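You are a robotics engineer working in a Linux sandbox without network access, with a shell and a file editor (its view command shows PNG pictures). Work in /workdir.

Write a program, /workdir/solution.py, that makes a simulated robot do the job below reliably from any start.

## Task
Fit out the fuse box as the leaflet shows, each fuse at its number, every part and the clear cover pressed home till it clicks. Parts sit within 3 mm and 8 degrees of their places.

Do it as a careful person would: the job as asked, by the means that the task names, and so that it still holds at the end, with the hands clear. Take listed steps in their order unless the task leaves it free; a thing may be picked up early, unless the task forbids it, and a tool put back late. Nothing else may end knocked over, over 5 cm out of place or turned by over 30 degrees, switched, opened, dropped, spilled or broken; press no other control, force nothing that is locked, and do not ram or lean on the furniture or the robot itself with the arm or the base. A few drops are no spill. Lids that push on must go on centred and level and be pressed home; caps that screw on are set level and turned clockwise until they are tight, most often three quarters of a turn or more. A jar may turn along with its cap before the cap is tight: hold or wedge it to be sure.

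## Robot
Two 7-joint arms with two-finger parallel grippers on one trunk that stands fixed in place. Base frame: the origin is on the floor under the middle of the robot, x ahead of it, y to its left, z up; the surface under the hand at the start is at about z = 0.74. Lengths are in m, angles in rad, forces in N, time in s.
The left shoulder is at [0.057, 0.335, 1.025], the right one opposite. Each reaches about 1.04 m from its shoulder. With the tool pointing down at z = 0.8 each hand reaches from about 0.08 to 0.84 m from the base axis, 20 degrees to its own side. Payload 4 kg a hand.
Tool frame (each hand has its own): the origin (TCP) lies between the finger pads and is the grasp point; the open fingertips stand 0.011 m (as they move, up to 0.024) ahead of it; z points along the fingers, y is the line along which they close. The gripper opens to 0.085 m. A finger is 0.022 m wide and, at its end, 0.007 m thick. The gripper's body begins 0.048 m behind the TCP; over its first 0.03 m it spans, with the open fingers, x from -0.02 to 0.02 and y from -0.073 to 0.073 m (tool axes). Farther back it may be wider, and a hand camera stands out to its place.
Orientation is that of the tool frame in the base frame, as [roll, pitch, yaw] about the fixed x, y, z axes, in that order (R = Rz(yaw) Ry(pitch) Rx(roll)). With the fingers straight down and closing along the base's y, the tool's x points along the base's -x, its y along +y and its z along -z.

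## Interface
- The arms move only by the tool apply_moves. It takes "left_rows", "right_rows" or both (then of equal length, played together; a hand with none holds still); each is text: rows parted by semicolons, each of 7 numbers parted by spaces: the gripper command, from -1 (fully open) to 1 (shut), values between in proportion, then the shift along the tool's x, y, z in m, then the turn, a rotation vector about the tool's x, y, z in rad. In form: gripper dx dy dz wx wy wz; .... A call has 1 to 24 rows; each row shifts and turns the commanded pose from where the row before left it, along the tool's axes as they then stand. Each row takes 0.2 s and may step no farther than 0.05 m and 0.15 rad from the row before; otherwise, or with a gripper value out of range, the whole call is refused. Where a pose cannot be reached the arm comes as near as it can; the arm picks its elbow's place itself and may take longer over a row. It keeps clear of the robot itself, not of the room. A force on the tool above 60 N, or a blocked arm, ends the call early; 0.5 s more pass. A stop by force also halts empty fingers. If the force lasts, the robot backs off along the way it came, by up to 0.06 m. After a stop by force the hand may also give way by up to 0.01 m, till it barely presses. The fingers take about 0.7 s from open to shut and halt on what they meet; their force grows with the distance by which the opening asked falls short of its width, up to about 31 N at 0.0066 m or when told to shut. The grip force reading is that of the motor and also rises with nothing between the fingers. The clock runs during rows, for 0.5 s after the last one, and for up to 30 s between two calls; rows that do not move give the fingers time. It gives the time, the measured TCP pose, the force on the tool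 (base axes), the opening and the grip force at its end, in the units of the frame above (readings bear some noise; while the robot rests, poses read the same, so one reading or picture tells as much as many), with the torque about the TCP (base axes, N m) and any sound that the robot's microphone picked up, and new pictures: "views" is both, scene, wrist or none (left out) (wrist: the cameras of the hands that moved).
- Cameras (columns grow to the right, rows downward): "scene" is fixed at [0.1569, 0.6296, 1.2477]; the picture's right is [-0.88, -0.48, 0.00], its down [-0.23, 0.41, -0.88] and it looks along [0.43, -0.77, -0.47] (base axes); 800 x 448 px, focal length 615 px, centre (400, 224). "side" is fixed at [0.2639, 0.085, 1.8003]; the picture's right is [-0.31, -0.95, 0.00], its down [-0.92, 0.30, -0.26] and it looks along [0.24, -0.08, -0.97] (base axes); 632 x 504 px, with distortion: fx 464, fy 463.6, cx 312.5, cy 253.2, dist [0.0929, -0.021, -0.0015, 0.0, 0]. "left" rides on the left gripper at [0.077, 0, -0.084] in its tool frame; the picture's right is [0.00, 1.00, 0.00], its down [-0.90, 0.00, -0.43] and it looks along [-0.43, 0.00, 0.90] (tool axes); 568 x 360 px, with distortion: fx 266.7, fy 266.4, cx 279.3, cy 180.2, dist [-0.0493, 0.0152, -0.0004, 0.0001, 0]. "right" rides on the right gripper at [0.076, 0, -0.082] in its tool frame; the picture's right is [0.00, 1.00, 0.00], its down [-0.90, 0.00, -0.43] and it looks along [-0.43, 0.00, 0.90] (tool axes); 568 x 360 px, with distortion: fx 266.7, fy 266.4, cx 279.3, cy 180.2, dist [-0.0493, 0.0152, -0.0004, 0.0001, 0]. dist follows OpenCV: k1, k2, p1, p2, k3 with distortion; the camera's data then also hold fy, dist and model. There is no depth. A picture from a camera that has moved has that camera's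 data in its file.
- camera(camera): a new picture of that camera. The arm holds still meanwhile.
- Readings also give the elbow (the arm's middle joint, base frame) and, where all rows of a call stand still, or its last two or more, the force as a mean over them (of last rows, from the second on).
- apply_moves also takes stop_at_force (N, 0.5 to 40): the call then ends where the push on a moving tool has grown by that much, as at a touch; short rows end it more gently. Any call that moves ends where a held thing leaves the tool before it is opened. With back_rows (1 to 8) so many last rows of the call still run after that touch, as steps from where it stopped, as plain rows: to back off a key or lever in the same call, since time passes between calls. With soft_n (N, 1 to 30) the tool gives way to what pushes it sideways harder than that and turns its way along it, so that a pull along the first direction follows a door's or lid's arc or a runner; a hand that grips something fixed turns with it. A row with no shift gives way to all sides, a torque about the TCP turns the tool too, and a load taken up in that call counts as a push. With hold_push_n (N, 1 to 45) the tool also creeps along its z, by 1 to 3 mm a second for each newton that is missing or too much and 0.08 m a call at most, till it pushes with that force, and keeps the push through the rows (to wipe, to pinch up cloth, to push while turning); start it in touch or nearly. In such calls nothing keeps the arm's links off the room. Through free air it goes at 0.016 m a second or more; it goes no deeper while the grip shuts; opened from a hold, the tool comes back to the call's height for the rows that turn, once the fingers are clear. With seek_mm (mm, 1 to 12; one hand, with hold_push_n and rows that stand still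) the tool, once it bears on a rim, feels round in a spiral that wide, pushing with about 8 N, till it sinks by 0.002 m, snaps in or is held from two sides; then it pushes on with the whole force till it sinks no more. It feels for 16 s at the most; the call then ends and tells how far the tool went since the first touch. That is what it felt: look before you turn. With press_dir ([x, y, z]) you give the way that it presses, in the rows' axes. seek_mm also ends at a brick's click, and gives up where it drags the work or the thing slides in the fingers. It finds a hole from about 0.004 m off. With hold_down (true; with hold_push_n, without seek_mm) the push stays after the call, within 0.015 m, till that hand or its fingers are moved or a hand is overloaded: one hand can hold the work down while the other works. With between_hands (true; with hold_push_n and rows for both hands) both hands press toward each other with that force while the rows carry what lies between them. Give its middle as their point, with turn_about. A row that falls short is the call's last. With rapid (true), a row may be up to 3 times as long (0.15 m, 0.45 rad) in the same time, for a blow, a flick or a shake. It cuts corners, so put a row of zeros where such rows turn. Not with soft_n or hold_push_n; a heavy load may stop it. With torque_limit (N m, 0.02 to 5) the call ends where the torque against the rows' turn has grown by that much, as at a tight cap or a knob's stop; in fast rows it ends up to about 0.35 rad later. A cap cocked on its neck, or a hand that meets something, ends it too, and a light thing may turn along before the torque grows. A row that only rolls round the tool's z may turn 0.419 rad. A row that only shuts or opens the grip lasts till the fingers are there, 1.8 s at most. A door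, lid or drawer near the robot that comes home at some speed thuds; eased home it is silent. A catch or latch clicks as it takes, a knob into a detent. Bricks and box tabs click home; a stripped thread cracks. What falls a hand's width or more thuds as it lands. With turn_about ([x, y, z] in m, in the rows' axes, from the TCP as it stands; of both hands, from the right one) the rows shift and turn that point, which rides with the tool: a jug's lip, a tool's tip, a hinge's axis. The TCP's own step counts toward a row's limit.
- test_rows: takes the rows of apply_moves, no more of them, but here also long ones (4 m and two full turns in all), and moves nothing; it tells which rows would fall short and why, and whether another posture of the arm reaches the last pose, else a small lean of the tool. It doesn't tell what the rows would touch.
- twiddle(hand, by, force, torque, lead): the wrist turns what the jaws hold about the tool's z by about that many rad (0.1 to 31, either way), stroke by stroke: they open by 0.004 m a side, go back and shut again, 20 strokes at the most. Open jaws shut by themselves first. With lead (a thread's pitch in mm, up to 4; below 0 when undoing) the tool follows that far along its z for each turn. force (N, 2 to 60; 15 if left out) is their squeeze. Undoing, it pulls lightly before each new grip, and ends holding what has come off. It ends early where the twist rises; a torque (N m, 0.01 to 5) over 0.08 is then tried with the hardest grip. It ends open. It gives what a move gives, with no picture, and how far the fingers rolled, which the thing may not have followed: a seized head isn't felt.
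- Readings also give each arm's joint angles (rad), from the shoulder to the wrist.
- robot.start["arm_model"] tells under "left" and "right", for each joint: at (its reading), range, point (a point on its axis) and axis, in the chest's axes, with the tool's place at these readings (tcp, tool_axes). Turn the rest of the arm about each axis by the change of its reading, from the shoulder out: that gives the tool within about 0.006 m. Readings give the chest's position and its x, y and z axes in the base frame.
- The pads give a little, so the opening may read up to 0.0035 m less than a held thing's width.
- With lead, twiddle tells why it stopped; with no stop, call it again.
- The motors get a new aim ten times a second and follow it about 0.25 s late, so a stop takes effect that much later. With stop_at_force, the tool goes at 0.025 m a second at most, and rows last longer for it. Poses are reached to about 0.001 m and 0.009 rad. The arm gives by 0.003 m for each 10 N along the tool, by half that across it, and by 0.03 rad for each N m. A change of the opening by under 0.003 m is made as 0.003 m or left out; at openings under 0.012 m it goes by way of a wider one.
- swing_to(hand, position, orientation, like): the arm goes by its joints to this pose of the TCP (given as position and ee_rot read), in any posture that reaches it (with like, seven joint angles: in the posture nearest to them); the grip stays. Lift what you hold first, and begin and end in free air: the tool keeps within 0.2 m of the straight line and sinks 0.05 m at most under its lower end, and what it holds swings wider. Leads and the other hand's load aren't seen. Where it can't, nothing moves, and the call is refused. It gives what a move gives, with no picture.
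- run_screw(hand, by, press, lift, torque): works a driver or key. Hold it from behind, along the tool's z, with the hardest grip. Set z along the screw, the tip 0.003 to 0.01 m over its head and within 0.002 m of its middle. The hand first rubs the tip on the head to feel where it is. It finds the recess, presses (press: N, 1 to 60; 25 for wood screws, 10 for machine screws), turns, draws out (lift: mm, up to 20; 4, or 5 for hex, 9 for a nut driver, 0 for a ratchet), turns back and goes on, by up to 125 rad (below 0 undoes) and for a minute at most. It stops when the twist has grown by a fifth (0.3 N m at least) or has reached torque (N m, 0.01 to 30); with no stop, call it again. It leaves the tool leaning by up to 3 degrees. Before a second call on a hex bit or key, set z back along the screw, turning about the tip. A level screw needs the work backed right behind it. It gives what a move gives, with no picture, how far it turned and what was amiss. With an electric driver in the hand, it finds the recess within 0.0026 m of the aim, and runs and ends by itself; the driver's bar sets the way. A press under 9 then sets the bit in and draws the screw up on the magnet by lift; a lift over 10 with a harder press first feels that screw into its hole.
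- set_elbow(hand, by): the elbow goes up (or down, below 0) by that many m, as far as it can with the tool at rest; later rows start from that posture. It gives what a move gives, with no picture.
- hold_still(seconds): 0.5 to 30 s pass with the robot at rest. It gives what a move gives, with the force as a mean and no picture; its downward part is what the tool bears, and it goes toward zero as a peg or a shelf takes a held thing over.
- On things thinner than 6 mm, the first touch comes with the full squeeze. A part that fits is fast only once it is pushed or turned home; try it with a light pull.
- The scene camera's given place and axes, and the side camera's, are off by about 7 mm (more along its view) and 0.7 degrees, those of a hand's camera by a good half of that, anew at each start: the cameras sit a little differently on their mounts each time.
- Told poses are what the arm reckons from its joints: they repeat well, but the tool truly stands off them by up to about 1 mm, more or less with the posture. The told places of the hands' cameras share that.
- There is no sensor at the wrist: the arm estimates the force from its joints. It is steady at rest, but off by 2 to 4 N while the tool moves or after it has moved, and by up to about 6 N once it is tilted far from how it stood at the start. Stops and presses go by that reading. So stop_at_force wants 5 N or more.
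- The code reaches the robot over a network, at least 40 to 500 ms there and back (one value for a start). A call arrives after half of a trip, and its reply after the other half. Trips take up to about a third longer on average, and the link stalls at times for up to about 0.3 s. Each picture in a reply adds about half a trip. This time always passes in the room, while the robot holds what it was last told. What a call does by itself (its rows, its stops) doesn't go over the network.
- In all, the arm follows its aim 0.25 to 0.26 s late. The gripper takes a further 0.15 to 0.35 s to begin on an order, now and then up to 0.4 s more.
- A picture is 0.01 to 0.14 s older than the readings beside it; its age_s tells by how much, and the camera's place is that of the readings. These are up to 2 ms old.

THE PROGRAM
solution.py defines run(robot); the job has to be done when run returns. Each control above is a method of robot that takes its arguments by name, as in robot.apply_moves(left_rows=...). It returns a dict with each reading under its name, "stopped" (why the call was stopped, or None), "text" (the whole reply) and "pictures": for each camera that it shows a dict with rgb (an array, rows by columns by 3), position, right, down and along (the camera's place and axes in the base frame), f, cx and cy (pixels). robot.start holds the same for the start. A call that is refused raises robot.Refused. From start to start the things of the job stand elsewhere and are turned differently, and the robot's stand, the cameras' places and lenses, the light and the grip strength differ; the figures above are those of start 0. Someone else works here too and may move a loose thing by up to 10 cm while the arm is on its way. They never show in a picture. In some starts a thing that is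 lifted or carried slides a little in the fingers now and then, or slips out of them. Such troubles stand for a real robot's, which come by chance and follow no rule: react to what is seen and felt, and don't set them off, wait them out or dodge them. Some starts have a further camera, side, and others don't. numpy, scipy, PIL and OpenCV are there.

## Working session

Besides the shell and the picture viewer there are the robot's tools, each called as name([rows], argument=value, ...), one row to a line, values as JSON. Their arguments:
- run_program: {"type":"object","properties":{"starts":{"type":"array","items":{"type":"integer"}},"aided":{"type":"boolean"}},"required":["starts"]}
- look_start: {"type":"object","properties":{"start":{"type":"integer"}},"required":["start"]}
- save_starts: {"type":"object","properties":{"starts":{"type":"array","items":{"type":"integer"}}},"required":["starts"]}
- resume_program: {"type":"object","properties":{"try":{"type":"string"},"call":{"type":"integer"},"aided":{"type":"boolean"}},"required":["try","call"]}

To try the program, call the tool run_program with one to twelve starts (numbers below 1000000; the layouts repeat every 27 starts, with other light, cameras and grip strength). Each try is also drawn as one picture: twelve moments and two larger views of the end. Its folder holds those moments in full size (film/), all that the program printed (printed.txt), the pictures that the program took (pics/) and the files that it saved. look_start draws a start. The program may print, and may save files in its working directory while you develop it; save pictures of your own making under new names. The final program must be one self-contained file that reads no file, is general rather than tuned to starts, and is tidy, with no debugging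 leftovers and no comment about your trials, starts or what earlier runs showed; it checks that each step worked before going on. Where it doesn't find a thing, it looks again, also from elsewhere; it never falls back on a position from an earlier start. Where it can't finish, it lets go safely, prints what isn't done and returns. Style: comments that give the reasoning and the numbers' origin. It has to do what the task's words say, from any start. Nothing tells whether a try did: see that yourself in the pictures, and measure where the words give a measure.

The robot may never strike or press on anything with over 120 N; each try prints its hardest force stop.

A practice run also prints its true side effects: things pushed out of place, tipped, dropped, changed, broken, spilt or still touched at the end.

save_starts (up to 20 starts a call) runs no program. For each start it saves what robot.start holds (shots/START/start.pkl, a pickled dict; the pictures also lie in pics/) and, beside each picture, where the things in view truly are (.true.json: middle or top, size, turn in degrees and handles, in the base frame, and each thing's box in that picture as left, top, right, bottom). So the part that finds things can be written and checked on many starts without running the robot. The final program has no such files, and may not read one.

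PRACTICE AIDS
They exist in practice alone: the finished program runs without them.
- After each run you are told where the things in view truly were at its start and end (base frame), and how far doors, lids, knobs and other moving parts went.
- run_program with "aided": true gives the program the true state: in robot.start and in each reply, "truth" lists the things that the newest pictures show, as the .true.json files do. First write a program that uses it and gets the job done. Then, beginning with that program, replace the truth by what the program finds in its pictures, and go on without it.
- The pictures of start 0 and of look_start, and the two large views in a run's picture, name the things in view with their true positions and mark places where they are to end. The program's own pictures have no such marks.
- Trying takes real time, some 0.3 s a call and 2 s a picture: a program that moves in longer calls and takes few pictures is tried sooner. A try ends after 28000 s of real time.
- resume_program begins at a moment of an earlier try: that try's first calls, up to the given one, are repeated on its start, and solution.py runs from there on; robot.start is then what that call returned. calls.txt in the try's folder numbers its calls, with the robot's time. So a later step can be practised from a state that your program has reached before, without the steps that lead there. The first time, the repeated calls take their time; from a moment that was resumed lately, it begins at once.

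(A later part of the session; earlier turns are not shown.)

```bash
cd /workdir && cat src/h_work.py | head -300
```

```text
# ---------------------------------------------------------------- the job

DOWN = 2.5 * MM     # a part that is home reads within 1.7 mm of its height; one in its funnel, 3.5 mm higher
GONE = -4.5 * MM    # a part that has fallen over is at least 6 mm lower
ATTEMPTS = 10


class Fitter:
    """Does the job. Either hand fetches a part and lays it in front of the box with its pins to the
    left; the right hand picks it up from there and puts it in."""

    def __init__(self, robot):
        self.left, self.right = self.hands = Hand(robot, "left"), Hand(robot, "right")
        self.bench = None
        self.last_seen = {}         # for each kind, where a search begins
        self.setbacks = 0           # how many attempts in a row have failed
        self.failed = []            # tool poses of the grips that did not bring their part away

    # ------------------------------------------------------------ getting about

    def obstacles(self, hand, but=None):
        other = self.right if hand is self.left else self.left
        unknown = Shape.spans(((150, 1200), (-900, 900), (700, 800)))     # nothing loose is 60 mm tall
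        known = unknown if self.bench is None else self.bench.fixtures() + self.bench.clutter(but)
        return known + other.shape().moved(other.pose)

    def hands_for(self, point):
        """Both hands, the better one for this point first. The right one does all that it reaches with ease."""
        easy = np.linalg.norm((point - self.right.shoulder)[:2]) < 0.62
        return (self.right, self.left) if easy or point[1] < 0 else (self.left, self.right)

    def arrive(self, hand, goal, then=()):
        """Brings the hand to the goal, with the other one out of the way. Gives whether it could."""
        if not hand.in_reach(np.array([goal, *then])).all():
            return False
        for other in self.hands:
            if other is not hand and not other.at(other.rest):
                other.park(self.obstacles(other))
        obstacles = self.obstacles(hand)
        return hand.shape().gaps(goal, obstacles)[0] > 2 * MM and hand.reach(goal, obstacles, then)

    def first_reached(self, hand, options):
        """Tries the options, each a goal and the poses after it, and again with the arm untwisted."""
        for _ in range(2):
            for number, (goal, *then) in enumerate(options):
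                if self.arrive(hand, goal, then):
                    return number
            hand.park(self.obstacles(hand))
        return None

    def park(self):
        for hand in self.hands:
            hand.park(self.obstacles(hand))

    # ------------------------------------------------------------ looking

    def view_from(self, hand, goal):
        """A list with the picture from that tool pose, or an empty one. Shut fingers would hide its middle."""
        hand.asked = FULL_OPENING
        return [hand.look()] if self.arrive(hand, goal) else []

    def view_of(self, hand, target, distance, yaw, lean):
        """The same for a target and a side (degrees, for the right hand; mirrored for the left)."""
        return self.view_from(hand, looking_at(target, distance, -hand.side * yaw * DEG, lean * DEG))

    def find_box(self):
        """Finds the box, and with it calibrates both cameras."""
        self.park()
        for x, y in grid((0.58, 0.43, 0.7), (-0.05, 0.15, -0.25)):
            views = self.view_of(self.right, np.array([x, y, TABLE]), 0.32, -180, -30)
            match, box = spot_box(*views) if views else (0, None)
            if match > 0.45:        # the box matches by 0.55 to 0.7, anything else by 0.35 at most
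                break
        else:
            raise Setback("it is not to be found")
        rough = frame(np.r_[box[:2, 3], TABLE + BOX_HEIGHT], turn_of(box))
        for hand in (self.right, self.left):
            views = []
            for distance in (0.19, 0.24):
                for yaw, lean in ((-270, 20), (-270, -10), (-180, -25), (-180, -50), (-90, -45), (-90, -10), (0, -5)):
                    views += self.view_of(hand, place(rough, (0.035, -0.04, 0)), distance, yaw, lean)
                box = calibrate(hand, views, rough)
                if box is not None:
                    break
                hand.park(self.obstacles(hand))
            else:
                raise Setback("too few pictures show it clearly")
            self.bench = self.bench or Bench(box)
            rough = frame(np.r_[box[:2, 3], TABLE + BOX_HEIGHT], turn_of(box))
            hand.bias = hand.bias + box[:3, 3] - self.bench.box[:3, 3]
            hand.read(hand.reply)

    def survey_view(self, spot, again=False):
        """A picture from 0.3 m above the spot, by the hand on that side; the second time from elsewhere."""
        hand = self.hands_for(np.r_[spot, TABLE])[0]
        sides = [(-180, -22), (-180, -40), (-90, -25)] if spot[0] > 0.5 else [(-90, -25), (0, -20), (-180, -10)]
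        for yaw, lean in sides[again:]:
            views = self.view_of(hand, np.r_[spot, TABLE], 0.3, yaw, lean)
            if views:
                break
        return views

    def survey(self):
        """Finds the leaflet and the loose parts."""
        views = []
        for spot in ((0.58, 0.12), (0.75, 0.12), (0.75, 0.36), (0.58, 0.36), (0.4, 0.36), (0.4, 0.12), (0.4, -0.1), (0.4, -0.33),
                     (0.4, -0.56), (0.58, -0.56), (0.75, -0.56), (0.75, -0.33), (0.58, -0.33), (0.58, -0.1), (0.75, -0.1)):
            views += self.survey_view(spot)
        if not self.bench.find_leaflet(views):
            for spot in grid([0.78], (-0.25, 0, 0.25)):
                views += self.survey_view(spot, again=True)
            self.bench.find_leaflet(views)
        self.bench.notice(views)

    def locate(self, kind):
        """A loose part of this kind whose pose can be relied on. If none is known, the whole table is
        searched twice, from different sides and beginning where one was last seen."""
        spots = grid((0.36, 0.48, 0.6, 0.74), np.arange(-0.6, 0.5, 0.2))
        last = self.last_seen.get(kind, self.right.rest[:3, 3])[:2]
        spots = [last, *spots[np.linalg.norm(spots - last, axis=1).argsort()]]

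        def candidates():
            return [part for part in self.bench.loose if part.kind is kind
                    and not (part.needs_a_look and any(np.linalg.norm(part.middle - at) < 0.012 for at in refuted))]

        def remoteness(part):       # one that lies on the box has to come away first
            return np.linalg.norm(part.middle[:2] - last) - 0.3 * part.quality - (part.middle[2] > TABLE + 0.025)

        for again in (False, True):
            refuted = []
            for number, spot in enumerate(spots):
                # A twin that is not accounted for may have fallen onto the box, so it is sought nearby first.
                count = 1 if again or number > 4 else self.bench.unseated.count(kind)
                while len(parts := sorted(candidates(), key=remoteness)[:count]) == count:
                    unsure = [part for part in parts if part.needs_a_look]
                    if not unsure:
                        return parts[0]
                    refuted.append(unsure[0].middle)
                    self.inspect(unsure[0])
                if number != 4 or kind is COVER or not self.grope(kind, last, np.inf if again else 0.06):
                    self.bench.notice(self.survey_view(spot, again), wanted=kind)
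        return None

    def inspect(self, part):
        """Looks at the part closely from three sides."""
        middle, views = part.middle, []
        hand = self.hands_for(middle)[0]
        sides = [*grid(np.arange(-315, 1, 45), (10, -55)), (-180, -25), (-90, -25), (-180, -45), (-135, -40), (-225, -40)]
        goals = [looking_at(middle, 0.18, yaw * DEG, lean * DEG) for yaw, lean in sides]
        fixtures = self.bench.fixtures() + self.bench.clutter(part)
        goals = [goal for goal in goals if not fixtures.hides(middle[None] + 2 * MM * Z, (goal @ CAMERA)[:3, 3])[0]]

        if part.kind is FLASHER:        # its blades show from that end and from the sides only
            goals = [goal for goal in goals if (goal @ CAMERA)[:3, 2] @ part.pose[:3, 2] > -0.25]

        def likeness(goal):
            # The first view is to face the pins, each further one to differ from those before.
            sight = (goal @ CAMERA)[:3, 2]
            alike = max((sight @ view.pose[:3, 2] for view in views), default=-sight @ part.pose[:3, 2])
            return alike + 0.03 * apart(goal, hand.pose)[1]

        while goals and len(views) < 3:
            views += self.view_from(hand, goals.pop(np.argmin([likeness(goal) for goal in goals])))
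        self.bench.settle(part, views)

    # ------------------------------------------------------------ picking up and putting down

    def approach(self, hand, part, grips):
        """Brings the open hand before the first of the grips that it can reach, and looks at the part
        from there. Gives that grip, as the part now lies."""
        hand.asked = grips[0][1]
        number = self.first_reached(hand, [(tool @ BACK_OFF, tool) for tool, _ in grips])
        if number is None:
            return None
        tool, opening = grips[number]
        self.failed.append(tool)        # till it has worked
        hand.move(tool @ BACK_OFF, opening=opening)
        view, before = hand.look(), part.pose
        self.last_seen[part.kind] = part.middle
        if not part.track(view, self.bench):
            part.doubt()
            raise Setback("it does not lie as was thought")
        tool = part.pose @ inverse(before) @ tool
        self.bench.notice([view], part)        # its neighbours may have been moved
        if hand.shape().gaps(tool, self.bench.clutter(part))[0] < -2 * MM:
            raise Setback("something has come in the way")
        part.doubt()        # from here on the fingers may shift it
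        return tool

    def take(self, hand, part):
        """Shuts the fingers on the part, checks that they hold it, notes how it sits in them and lifts it."""
        kind = part.kind
        hand.move(opening=0)
        pose, level = (inverse(hand.pose) @ pose for pose in (part.pose, level_pose(part)))
        axis = np.abs(level[1, :3]).argmax()
        squaring = np.cross(level[:3, axis] * np.sign(level[1, axis]), Y)
        # The squeeze turns the part square to the pads, or some of the way: the opening tells how far,
        # and whether a pad has passed over the pins.
        for shape, share in itertools.product((kind.shape, kind.body), (1, 0.75, 0.5, 0.25, 0)):
            turn = frame(pose[:3, 3], squaring * share) @ frame(-pose[:3, 3])
            spans = place(turn @ level, shape.corners())[:, 1]
            if -3.5 * MM < hand.opening - np.ptp(spans) < 2 * MM:
                break
        else:
            hand.move(opening=max(np.ptp(spans), hand.opening) + SIDE_ROOM)
            raise Setback("the fingers did not close on it as planned")
        hand.kind, hand.held = kind, shifted(turn @ pose, -Y * (spans.min() + spans.max()) / 2)
        hand.taken_at = hand.pose
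        hand.draw_up(0.045)
        self.bench.loose.remove(part)
        self.failed.pop()

    def fetch(self, part):
        """Takes the part wherever it lies and lays it ready for the right hand."""
        obstacles, plans = self.bench.clutter(part) + self.bench.furniture(), []
        for hand in self.hands_for(part.middle):
            grips = fetching_grips(part, hand, obstacles, self.failed)
            plans += [(grips[0][0] + 1.5 * len(plans), hand, grips)] if grips else []
        for _, hand, grips in sorted(plans, key=lambda plan: plan[0]):
            tool = self.approach(hand, part, [grip[1:] for grip in grips])
            if tool is not None:
                break
        else:
            part.doubt()
            raise Setback("no hand can get at it")
        over = shifted(tool, Z * 2 * MM)
        hand.move(over @ frame(-Z * min(0.025, part.kind.radius)))
        # Open fingers that straddle a rack meet nothing, and must not sink so far that they shut on it.
        lower, fixtures = frame(np.outer(np.arange(1, 6), -Z * MM)) @ tool, self.bench.fixtures()
        stopped = finger_shape(hand.opening).grown((-2 * MM, -2 * MM, 0)).gaps(lower, fixtures) < 0
        clear = finger_shape(hand.opening, 0).gaps(lower, self.bench.furniture()) > MM
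        if not hand.touch_down(tool, over, farther=np.cumprod(stopped | clear).sum() * MM):
            raise Setback("the fingers met something on the way down")
        self.take(hand, part)
        self.lay_down(hand)

    def grope(self, kind, near, within):
        """Feels for a part that can't be seen against the box: the fingers shut over one free patch of it
        after another, nearest first. Lays down what they catch, and gives whether there was anything."""
        opening, bench = 0.065, self.bench
        # They shut along the two lanes of the case, and across each socket.
        lanes = frame(grid((-27, 33), np.arange(55, -150, -24), [-8]) * MM)
        sockets = frame(np.array([socket for _, socket, _ in STEPS[:-1]]) * MM, Z * np.pi / 2)
        patches = bench.box @ np.r_[sockets, lanes]
        distances = np.linalg.norm(patches[:, :2, 3] - near, axis=1)
        for patch in patches[distances.argsort()][:(distances < within).sum()]:
            for lean, hand in itertools.product((0, -20 * DEG, 20 * DEG), self.hands_for(patch[:3, 3])):
                tool = patch @ pointing_down((0, 0, 0), 0, lean) @ frame(-Z * tip_reach(0))
                tool, hand.asked = shifted(tool, Z * (2.5 * MM + PAD_HALF_WIDTH * abs(np.sin(lean)))), opening
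                if (finger_shape(opening, 0).gaps(tool, bench.furniture() + bench.clutter())[0] > 1.5 * MM
                        and self.arrive(hand, shifted(tool, Z * 0.045), [tool])):
                    break
            else:
                continue
            hand.move(opening=opening)
            if hand.move(tool, step=4 * MM, stop_at_force=6) or hand.pose[2, 3] < tool[2, 3] + 3 * MM:
                hand.move(opening=0)
                if hand.opening > NO_PART:      # how it is held isn't known, but it reaches little lower than the tips
                    hand.kind, hand.held = kind, inverse(hand.pose) @ patch @ resting(kind, FLAT, -kind.pin_length)
                    hand.taken_at = hand.pose
                    hand.draw_up(0.045)
                    self.lay_down(hand)
                    return True
            hand.rise(tool[2, 3] + 0.045 - hand.pose[2, 3])
        return False

    def stages(self, kind):
        """(cost, pose) of the free places before the box where the right hand could pick up such a part."""
        hand = self.right
        # The wrist is most at ease where the hand points a little away from the robot, rather than straight left.
        x, y, heading = grid(np.arange(-0.23, -0.1, 0.02), np.arange(-0.24, 0.4, 0.02), (-25, -15, -5, 3)).T
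        height = (kind.height if kind is COVER else kind.thickness) / 2
        axes = self.bench.box @ frame(np.c_[x, y, np.full(len(x), height - BOX_HEIGHT)], np.outer(heading * DEG, Z))
        poses = axes @ ready_pose(kind, (0, 0, 0), np.eye(4))
        tools = poses @ seating_grip(kind)
        things = self.bench.clutter() + self.bench.furniture()
        shape = finger_shape(kind.width + 2 * SIDE_ROOM, kind.width) + HAND_BODY
        room = np.minimum(shape.gaps(tools, things, 0.02), kind.shape.gaps(poses, things, 0.045) - 0.025)
        costs = (np.hypot(axes[:, 0, 3] - 0.42, axes[:, 1, 3] - 0.11) * 8 + np.abs(heading + 15) / 20
                 + (0.02 - room) * 100 + 2 * ~hand.in_reach(tools @ BACK_OFF, 0.015) + RANDOM.uniform(0, 0.3, len(x)))
        usable = (room > 3 * MM) & hand.in_reach(tools, 0.04) & hand.in_reach(tools @ BACK_OFF)
        return [(costs[k], axes[k]) for k in costs.argsort() if usable[k]]

    def lay_down(self, hand):
        """Lays the held part on a free place, and looks how it came to lie."""
        kind, shape, options = hand.kind, hand.shape(), []
        for (cost, stage), (effort, lean), turn in itertools.product(self.stages(kind)[:8], laying_leans(kind, hand.held),
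                                                                     (0, -90, 90, 180)):
            tool = pointing_down((0, 0, 0), 0, lean)
            pose = tool @ hand.held
            tool = stage @ frame(turn=Z * turn * DEG) @ inverse(frame(pose[:3, 3]) @ level_axes(pose)) @ tool
            bearing = finger_shape(hand.opening) + kind.shape.moved(hand.held)
            low = bearing.moved(tool).corners()[:, 2].min()
            if kind is FLASHER and cant(kind, pose) < 10 * DEG:
                low = min(finger_shape(hand.opening).moved(tool).corners()[:, 2].min(), stage[2, 3] - kind.width / 2)
            tool = shifted(tool, Z * (self.bench.table - low))
            options.append((cost + effort + 5 * (turn != 0), tool))
        things = self.bench.clutter() + self.bench.furniture()
```

```bash
cd /workdir && sed -n 301,600p src/h_work.py; cat src/g_grips.py
```

```text
        tools = [tool for _, tool in sorted(options, key=lambda option: option[0])
                 if hand.in_reach(tool) and shape.gaps(tool, things)[0] > 8 * MM][:24] + [hand.taken_at]
        number = self.first_reached(hand, [(shifted(tool, Z * 0.03), tool) for tool in tools])
        if number is None:
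            raise Setback("there is no place to put it down")
        hand.move(shifted(tools[number], Z * 6 * MM))
        hand.touch_down(tools[number])
        self.last_seen[kind] = (hand.pose @ hand.held)[:3, 3]
        hand.let_go(0.055)
        self.bench.notice([hand.look()])

    def roll(self, part):
        """Rolls the flasher under the shut fingertips till its blades are level. Gives False where there is no room."""
        hand, kind = self.right, part.kind
        # Its top travels twice as far as its axis, and it runs on by a tenth. The tips' width lasts for 70 degrees.
        way = np.clip(0.9 * roll_of(part), -70 * DEG, 70 * DEG) * kind.width * np.cross(part.pose[:3, 2], Z)
        top = part.middle + Z * (kind.width / 2 + tip_reach(0)) - way / 4
        tools = pointing_down(top, turn_of(level_axes(part.pose))[2]) @ np.array([np.eye(4), HALF_TURN])
        rolled, hand.asked = shifted(part.pose, way / 2), 0
        if kind.shape.gaps(rolled, self.bench.clutter(part) + self.bench.furniture())[0] < 4 * MM:
            return False
        number = self.first_reached(hand, [(shifted(tool, Z * 0.02), tool, shifted(tool, way)) for tool in tools])
        if number is None:
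            return False
        part.doubt()
        hand.move(shifted(tools[number], Z * 4 * MM))
        hand.push(7, steer=0)
        hand.push(7, shifted(hand.pose, way), steer=0)
        hand.rise(0.04)
        part.pose = rolled
        return True

    def ready_grip(self, part):
        """The tool's pose and opening for the seating grip, or None where the part doesn't lie ready for that."""
        kind, axes = part.kind, level_axes(part.pose)
        axes = axes @ HALF_TURN if kind is COVER and axes[1, 1] < 0 else axes
        tool, opening = ready_pose(kind, part.middle, axes) @ seating_grip(kind), kind.width + 2 * SIDE_ROOM
        things = self.bench.clutter(part) + self.bench.furniture()
        room = (finger_shape(opening, kind.width) + HAND_BODY).gaps([tool, tool @ BACK_OFF], things).min()
        headed = kind is COVER or -50 * DEG < turn_of(axes)[2] < 10 * DEG
        return (tool, opening) if part.lies_free and headed and room > 2 * MM and self.right.in_reach(tool, 0.02) else None

    def pick(self, part, grip):
        """Takes the part in the seating grip. Gives False, and leaves it, where the arm cannot get there."""
        hand, kind = self.right, part.kind
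        tool = self.approach(hand, part, [grip])
        if tool is None:
            return False
        hand.move(shifted(tool, Z * 6 * MM))
        if kind is COVER:
            hand.move(tool)
        elif not hand.touch_down(tool):
            raise Setback("the fingers met something on the way down")
        self.take(hand, part)
        if kind is not COVER:       # the fingertips' corners and the part's side were both on the table
            corner = place(hand.taken_at, (-PAD_HALF_WIDTH, 0, tip_reach(kind.width)))
            pose = hand.taken_at @ hand.held
            hand.held = inverse(hand.taken_at) @ shifted(pose, Z * (corner[2] + kind.thickness / 2 - pose[2, 3]))
        return True

    # ------------------------------------------------------------ putting in

    def way_in(self, home):
        """The tool's pose for the held part at home. Of the two ways round, the one with the camera
        to the right and toward the robot is taken, unless the hand has no room there."""
        hand, kind = self.right, self.right.kind
        # The fingers count as thicker, so that they can't straddle a neighbour: they would pull it out.
        shape = finger_shape(kind.width, kind.width - 10 * MM) + HAND_BODY.grown(4 * MM)
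        tools = sorted(np.array([home, home @ HALF_TURN]) @ inverse(hand.held), key=lambda tool: tool[:2, 0].sum())
        tips = place(home, -Z * (kind.height / 2 + kind.pin_length))
        # At the end of its reach the hand leans up to a fifth less, and the part goes in tilted by as much.
        for tool, share in itertools.product(tools, (0, 0.1, 0.2)):
            tool = frame(tips, tipping(tool, -Z) * share) @ shifted(tool, -tips)
            if hand.in_reach(tool, 3 * MM) and shape.gaps(tool, self.obstacles(hand))[0] > -3 * MM:
                return tool
        raise Setback("the hand has no room at the socket")

    def insert(self, step, tool):
        """Pushes the held part into its socket till it clicks, or as far as the grip allows."""
        hand, kind, home = self.right, step.kind, step.home
        travel = 7 * MM if kind is COVER else kind.pin_length       # from the first touch to home
        # The part is turned upright before the box, where there is room.
        over = shifted(tool, Z * (travel + 0.03))
        before = shifted(over, X * (self.bench.box[0, 3] - 0.11 - home[0, 3]))
        hand.clicked = False
        if self.first_reached(hand, [(before, over, tool)]) is None:
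            raise Setback("the arm cannot reach the socket")
        if kind in FUSES.values() and has_shifted(hand.look(), kind, hand.pose @ hand.held):
            raise Setback("it has shifted in the fingers")
        if not self.arrive(hand, over, [tool]):
            raise Setback("the arm cannot reach the socket")

        def wiggle(force, turn=0):
            middle = frame(home[:3, 3], Z * turn * DEG) @ shifted(hand.pose, -home[:3, 3])
            swing = np.minimum(2 * MM, kind.size / 6)      # a thin part would twist in the fingers
            hand.push(force, *[shifted(middle, swing * way) for way in compass(12)], middle)

        def height():
            return hand.pose[2, 3] - tool[2, 3]

        # The sockets' funnels catch pins that come 1.3 mm off, so places that far round the middle are tried too.
        for number, aside in enumerate([0 * X, *1.5 * MM * compass(3, RANDOM.uniform(0, 2 * np.pi))]):
            aim = shifted(tool, aside - 0.5 * MM * X + Z * (travel + 3.5 * MM))
            if not hand.move(aim, step=0.01, stop_at_force=10) and height() > travel + 6 * MM:
                step.blocked = True
                hand.rise(0.02)
                hand.move(before)
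                raise Setback("something lies on the socket")
            hand.move(aim)      # a second, short move takes up what friction left of the first
            hand.push(7, steer=0)
            hand.push(kind.force)
            for turn in (0, 4, 4, -12, -4) if kind is FLASHER else (0,):      # its blades' direction is known least well
                if not hand.clicked:
                    wiggle(kind.force, turn)
            if not hand.clicked and height() < 0.75 * travel:
                wiggle(1.4 * kind.force)
            # Pins that stand beside the slot let the hand sink too, as the part keels over in the fingers.
            astray = np.linalg.norm((hand.pose - tool)[:2, 3]) > 3 * MM
            if hand.clicked or number > 0 and height() < DOWN and not astray:
                return
            hand.rise(travel + 0.01 - height())
            if astray:
                break
        hand.move(over, before)
        raise Setback("it does not go in")

    def press(self, step):
        """Presses on the part's top with the shut fingertips, harder if it hasn't clicked or isn't down.
        Gives how much higher than at home the top was felt."""
        hand, top, tools = self.right, place(step.home, Z * step.kind.height / 2), []
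        yaws = sorted((90, -90), key=lambda yaw: apart(pointing_down(top, yaw * DEG), hand.pose)[1])
        for lean, yaw in grid((0, 12, 24), yaws):       # for far sockets the hand leans toward the robot
            tool = frame(turn=-Y * lean * DEG) @ pointing_down((0, 0, 0), turn_of(self.bench.box)[2] + yaw * DEG)
            edges = place(tool, grid([0], (-TIP_THICKNESS, TIP_THICKNESS), [tip_reach(0)]))
            tools.append(shifted(tool, top - edges[edges[:, 2] < edges[:, 2].min() + MM].mean(0)))
        tools = [tool for tool in tools if hand.in_reach(tool, 5 * MM)]
        hand.asked = 0
        number = self.first_reached(hand, [(shifted(tool, Z * 0.025), tool) for tool in tools])
        if number is None:
            raise Setback("the arm cannot reach it to press it")
        for force in (16, 30, 30):
            hand.move(shifted(tools[number], Z * 6 * MM))
            hand.push(force)
            excess = hand.pose[2, 3] - tools[number][2, 3]
            hand.rise(0.045 - min(excess, 0))
            if hand.clicked and excess < DOWN or excess < GONE:
                break
        return excess

    def take_back(self, kind, tool, held):
        """Takes hold of the part again as it was held, and draws it out of its socket."""
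        hand = self.right
        hand.asked = kind.width + 2 * 4 * MM
        hand.move(*sweep(hand.pose, shifted(tool, Z * 0.04)))
        hand.move(tool, step=4 * MM, stop_at_force=7)
        hand.move(opening=0)
        if abs(hand.opening - kind.width) < 3 * MM:
            hand.kind, hand.held = kind, held
            hand.draw_up(0.05)
        else:
            hand.let_go(0.05)

    def put_in(self, step):
        """Brings the step's part to its socket and leaves it there."""
        hand, kind = self.right, step.kind
        for number in range(6):
            part = self.locate(kind)
            if part is None:
                step.attempts += ATTEMPTS
                raise Setback("it is not to be found")
            grip = self.ready_grip(part)
            # Blades that lie far from level are hard to make out, and would need the hand to lean out of its reach.
            if grip and number < 4 and abs(roll_of(part)) > 22 * DEG and self.roll(part):
                continue
            if grip and self.pick(part, grip):
                break
            self.fetch(part)
        else:
            raise Setback("it will not lie ready")
        tool, held = self.way_in(step.home), hand.held
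        try:
            self.insert(step, tool)
        except Setback as setback:
            # A part that has slipped right over its socket may stand in it, and need only the press.
            if setback.lost and np.linalg.norm((setback.lost[1] - step.home[:3, 3])[:2]) < 8 * MM:
                step.grip = tool, held
            raise
        step.grip = tool, held
        hand.let_go(kind.height)

    def seat(self, step):
        """One attempt at getting the step's part home."""
        if step.blocked:
            step.blocked = False
            self.grope(step.kind, step.home[:2, 3], 0.045)
        if step.grip is None:
            self.put_in(step)
        excess = self.press(step)
        (tool, held), step.grip = step.grip, None
        if not (self.right.clicked and GONE < excess < DOWN):
            if excess > GONE:
                self.take_back(step.kind, shifted(tool, Z * excess), held)
            raise Setback("it did not click home", (step.kind, step.home[:3, 3]))
        self.bench.tick(step)
        self.failed = []

    def recheck(self):
        """Wherever a catch was heard to let go, presses the parts round that place and feels if they are home."""
        for hand in self.hands:
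            while hand.pops and COVER in self.bench.unseated:
                for step in self.bench.seated:
                    self.right.clicked = True
                    if np.linalg.norm((hand.pops[0] - step.home[:3, 3])[:2]) < 0.04 and not GONE < self.press(step) < DOWN:
                        step.done = False
                        raise Setback(f"the {step.kind.name} has come out", (step.kind, step.home[:3, 3]))
                hand.pops.pop(0)

    # ------------------------------------------------------------ the whole job

    def attempt(self, name, action, *arguments):
        """Gives whether the action went through. It begins with the hands empty and clear of the work."""
        try:
            for hand in self.hands:
                if hand.pose[2, 3] < 0.83:
                    (hand.draw_up if hand.kind else hand.rise)(0.04)
                if hand.kind:
                    self.lay_down(hand)
            if self.setbacks > 1:       # from another posture, what failed twice may work
                self.park()
            self.recheck()
            action(*arguments)
            self.setbacks = 0
        except (Setback, ValueError) as setback:       # the latter where a fit had nothing to go by
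            print(f"{name}: {setback}")
            self.setbacks += 1
            if getattr(setback, "lost", None):
                self.last_seen.update([setback.lost])
        return self.setbacks == 0

    def persist(self, name, action):
        return any(self.attempt(name, action) for _ in range(ATTEMPTS))

    def next_step(self, allowed):
        """The first step that is open and has attempts left. The cover stays off while a fuse is missing."""
        fuses_in = not set(FUSES.values()) & set(self.bench.unseated)
        return next((step for step in self.bench.steps if not step.done and step.attempts < allowed
                     and (fuses_in or step.kind is not COVER)), None)

    def fit_out(self):
        for allowed in (ATTEMPTS, 2 * ATTEMPTS):     # a part that was hemmed in or hidden may lie free later
            while step := self.next_step(allowed):
                step.attempts += 1
                self.attempt(step.kind.name, self.seat, step)


def run(robot):
    fitter = Fitter(robot)
    if fitter.persist("fuse box", fitter.find_box) and fitter.persist("survey", fitter.survey):
        fitter.fit_out()
        names = ", ".join(kind.name for kind in fitter.bench.unseated)
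        print(f"Not fitted: {names}." if names else "All parts are fitted and have clicked home.")
    else:
        print("Nothing is fitted: the fuse box and its parts could not be made out.")
    fitter.persist("parking", fitter.park)


# ---------------------------------------------------------------- ways to grip

# The parts lie on their sides and go in upright. The hand can lean about 60 degrees with its camera
# on top before it meets the table, so it picks at 60 and is left with 30 for putting in.
SEATING_LEAN = 30 * DEG
BACK_OFF = frame(-Z * 0.055)        # from here the grasp point is in the middle of the hand's picture
SIDE_ROOM = 6 * MM                  # between each open finger and the part


def seating_grip(kind):
    """The tool's pose in the frame of a part that is to be put in. For a part that lies with its y
    axis down, one corner of each fingertip is on the table."""
    tool = pointing_down((0, 0, 0), np.pi / 2, 0 if kind is COVER else SEATING_LEAN)
    corner = np.array([0, PAD_HALF_WIDTH if kind is COVER else kind.thickness / 2, kind.grip - kind.height / 2])
    return shifted(tool, corner - place(tool, (-PAD_HALF_WIDTH, 0, tip_reach(kind.width))))


def ready_pose(kind, middle, axes):
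    """A part's pose as seating_grip wants it, from its middle and its level axes."""
    return frame(middle) @ axes @ (UPRIGHT if kind is COVER else FLAT @ HALF_TURN)


def cant(kind, poses):
    """How far each pose is tilted from lying flat or, for the cover, from standing."""
    up = poses[..., 2, :3]
    level = up[..., 2] if kind is COVER else np.hypot(up[..., 0], up[..., 1]) if kind is FLASHER else np.abs(up[..., 1])
    return np.arccos(np.clip(level, -1, 1))


def laying_leans(kind, held):
    """(cost, lean) for the two best leans of the hand for putting down what it holds like this.
    A part that is let go within 45 degrees of flat topples flat."""
    leans = np.arange(-60, 46, 2.5)
    cants = cant(kind, frame(turn=np.outer(np.pi - leans * DEG, Y)) @ held) / DEG
    costs = np.where(cants < 45, cants / 10, 7) + np.abs(leans) / 30
    gentle = np.where(np.abs(leans) <= max(0, abs(leans[costs.argmin()]) - 20), costs, np.inf)
    return [(costs[k], leans[k] * DEG) for k in {costs.argmin(), gentle.argmin()}]


def roll_of(part):
    """The least turn about its axis that would bring the round flasher's blades level; 0 for other parts."""
    return (np.arctan2(-part.pose[2, 0], part.pose[2, 1]) + np.pi / 2) % np.pi - np.pi / 2 if part.kind is FLASHER else 0


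def level_pose(part):
    return part.pose @ frame(turn=Z * roll_of(part))


def holds(part, hand, failed):
    """For each direction from which the hand could pinch two opposite faces of the part: the costs
    and the tool's poses for several places and depths, the part's width, and its span between the fingers."""
    kind, pose = part.kind, level_pose(part)
    cloud = place(pose, kind.cloud)
    low, high = np.sort(kind.body.moved(pose).corners()[:, 2])[[0, -1]]
    # The fingertips go down to the body's lowest point, or less far: 22 mm of pad, or two thirds of a tall part.
    asides, lifts = grid(np.array([0, -4, 4, -8, 8, -11, 11]) * MM, np.array([0.3, 1.5, 3, 5, 8, 12]) * MM).T
    levels = max(low, high - max(0.022, 0.64 * (high - low))) + lifts
    care = 1 + len(failed)
    for axis, flip in itertools.product(range(3), (-1, 1)):
        across = flip * pose[:3, axis]
        along = cloud @ across
        width, faces = np.ptp(along), [cloud[side * along > (side * along).max() - 0.1 * MM] for side in (-1, 1)]
        if abs(across[2]) > 0.72 or width > FULL_OPENING - 3 * SIDE_ROOM:
            continue
        down, upright = unit(across * across[2] - Z), frame(part.middle)
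        upright[:3, :3] = np.transpose([np.cross(across, down), across, down])
        for lean in (0, -20, 20, -40, 40):
            square = upright @ frame(turn=Y * lean * DEG)
            effort = min(laying_leans(kind, inverse(square) @ pose))[0] / care + abs(lean) / 60 + (axis == 2)
            # Beside a wall or far out, the hand may have to come askew. The squeeze then turns the part.
            for skew, tilt in grid((0, -18, 18, -35, 35), (0, -12, 12)):
                tool = frame(part.middle, Z * skew * DEG) @ shifted(square, -part.middle) @ frame(turn=X * tilt * DEG)
                spans = place(inverse(tool), kind.shape.moved(pose).corners())[:, 1]
                if not hand.in_reach(tool, -0.01) or np.ptp(spans) > FULL_OPENING - 2 * SIDE_ROOM:
                    continue
                ends = spans.min() - 2 * SIDE_ROOM, spans.max() + 2 * SIDE_ROOM
                tips = place(tool, grid((-PAD_HALF_WIDTH, PAD_HALF_WIDTH), ends, [0]))
                depths = (levels - tips[:, 2].min() - asides * tool[2, 0]) / tool[2, 2]
                # A good grip has much of each face under its pad, and evenly about the part's middle.
                shares, offset = 1, 0
                for x, _, z in (place(inverse(tool), face).T for face in faces):
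                    inside = (np.abs(x - asides[:, None]) < PAD_HALF_WIDTH) & (z < depths[:, None] - 0.5 * MM)
                    shares = np.minimum(shares, inside.mean(1) * max(1, np.ptp(x) / (2 * PAD_HALF_WIDTH)))
                    offset = offset + inside @ x / np.maximum(inside.sum(1), 1) / 2
                again = sum(abs(old[:3, 1] @ tool[:3, 1]) > 0.9 and old[:3, 2] @ tool[:3, 2] > 0.96 for old in failed)
                costs = (np.interp(shares, (0.1, 0.35, 1), (9, 3.3, 0)) + np.abs(offset) / (4 * MM)
                         + effort + abs(skew) / 14 + abs(tilt) / 8 + 2 * again / care)
                tools = tool @ frame(np.c_[asides, np.full(len(asides), sum(ends) / 2), depths - tip_reach(width)])
                fit = ((shares > (0.6 if kind is FLASHER else 0.45 if axis == 2 else 0.12))
                       & hand.in_reach(tools, 3 * MM) & hand.in_reach(tools @ BACK_OFF, 3 * MM))
                if fit.any():
                    yield costs[fit], tools[fit], width, np.ptp(spans)


def fetching_grips(part, hand, obstacles, failed):
    """(cost, tool pose, opening) of the best grips that are clear of the obstacles, cheapest first.
    Those that are like one of the failed tool poses cost more, and with each failure here a firm hold
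    and room for the fingers count for more against an easy way to lay the part down."""
    near, grips = obstacles.near(part.middle, 0.3), []
    failed = [old for old in failed if np.linalg.norm(old[:3, 3] - part.middle) < 0.05]
    for costs, tools, width, span in sorted(holds(part, hand, failed), key=lambda hold: hold[0].min()):
        if len(grips) == 16 and costs.min() > grips[-1][0]:
            break
        best = (np.inf,)
        # Room between the fingers and the part, room round the fingers (mm), and the cost of having so little.
        for inside, outside, narrow in ((6, 4, 0), (4.5, 2.5, 0.6), (3, 1.5, 1.6), (2, 0.5, 3.2)):
            opening, narrow = span + 2 * inside * MM, narrow * (1 + len(failed) / 2)
            shape = finger_shape(opening, width).grown(np.array([outside, outside, 0]) * MM) + HAND_BODY.grown(2 * MM)
            totals = np.where(shape.gaps(tools, near, MM) > 0, costs + narrow, np.inf)
            best = min(best, (totals.min(), tools[totals.argmin()], opening), key=lambda grip: grip[0])
            if best[0] < costs.min() + narrow + 0.6:
                break
        if np.isfinite(best[0]):
            grips = sorted([*grips, best], key=lambda grip: grip[0])[:16]
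    return grips
```

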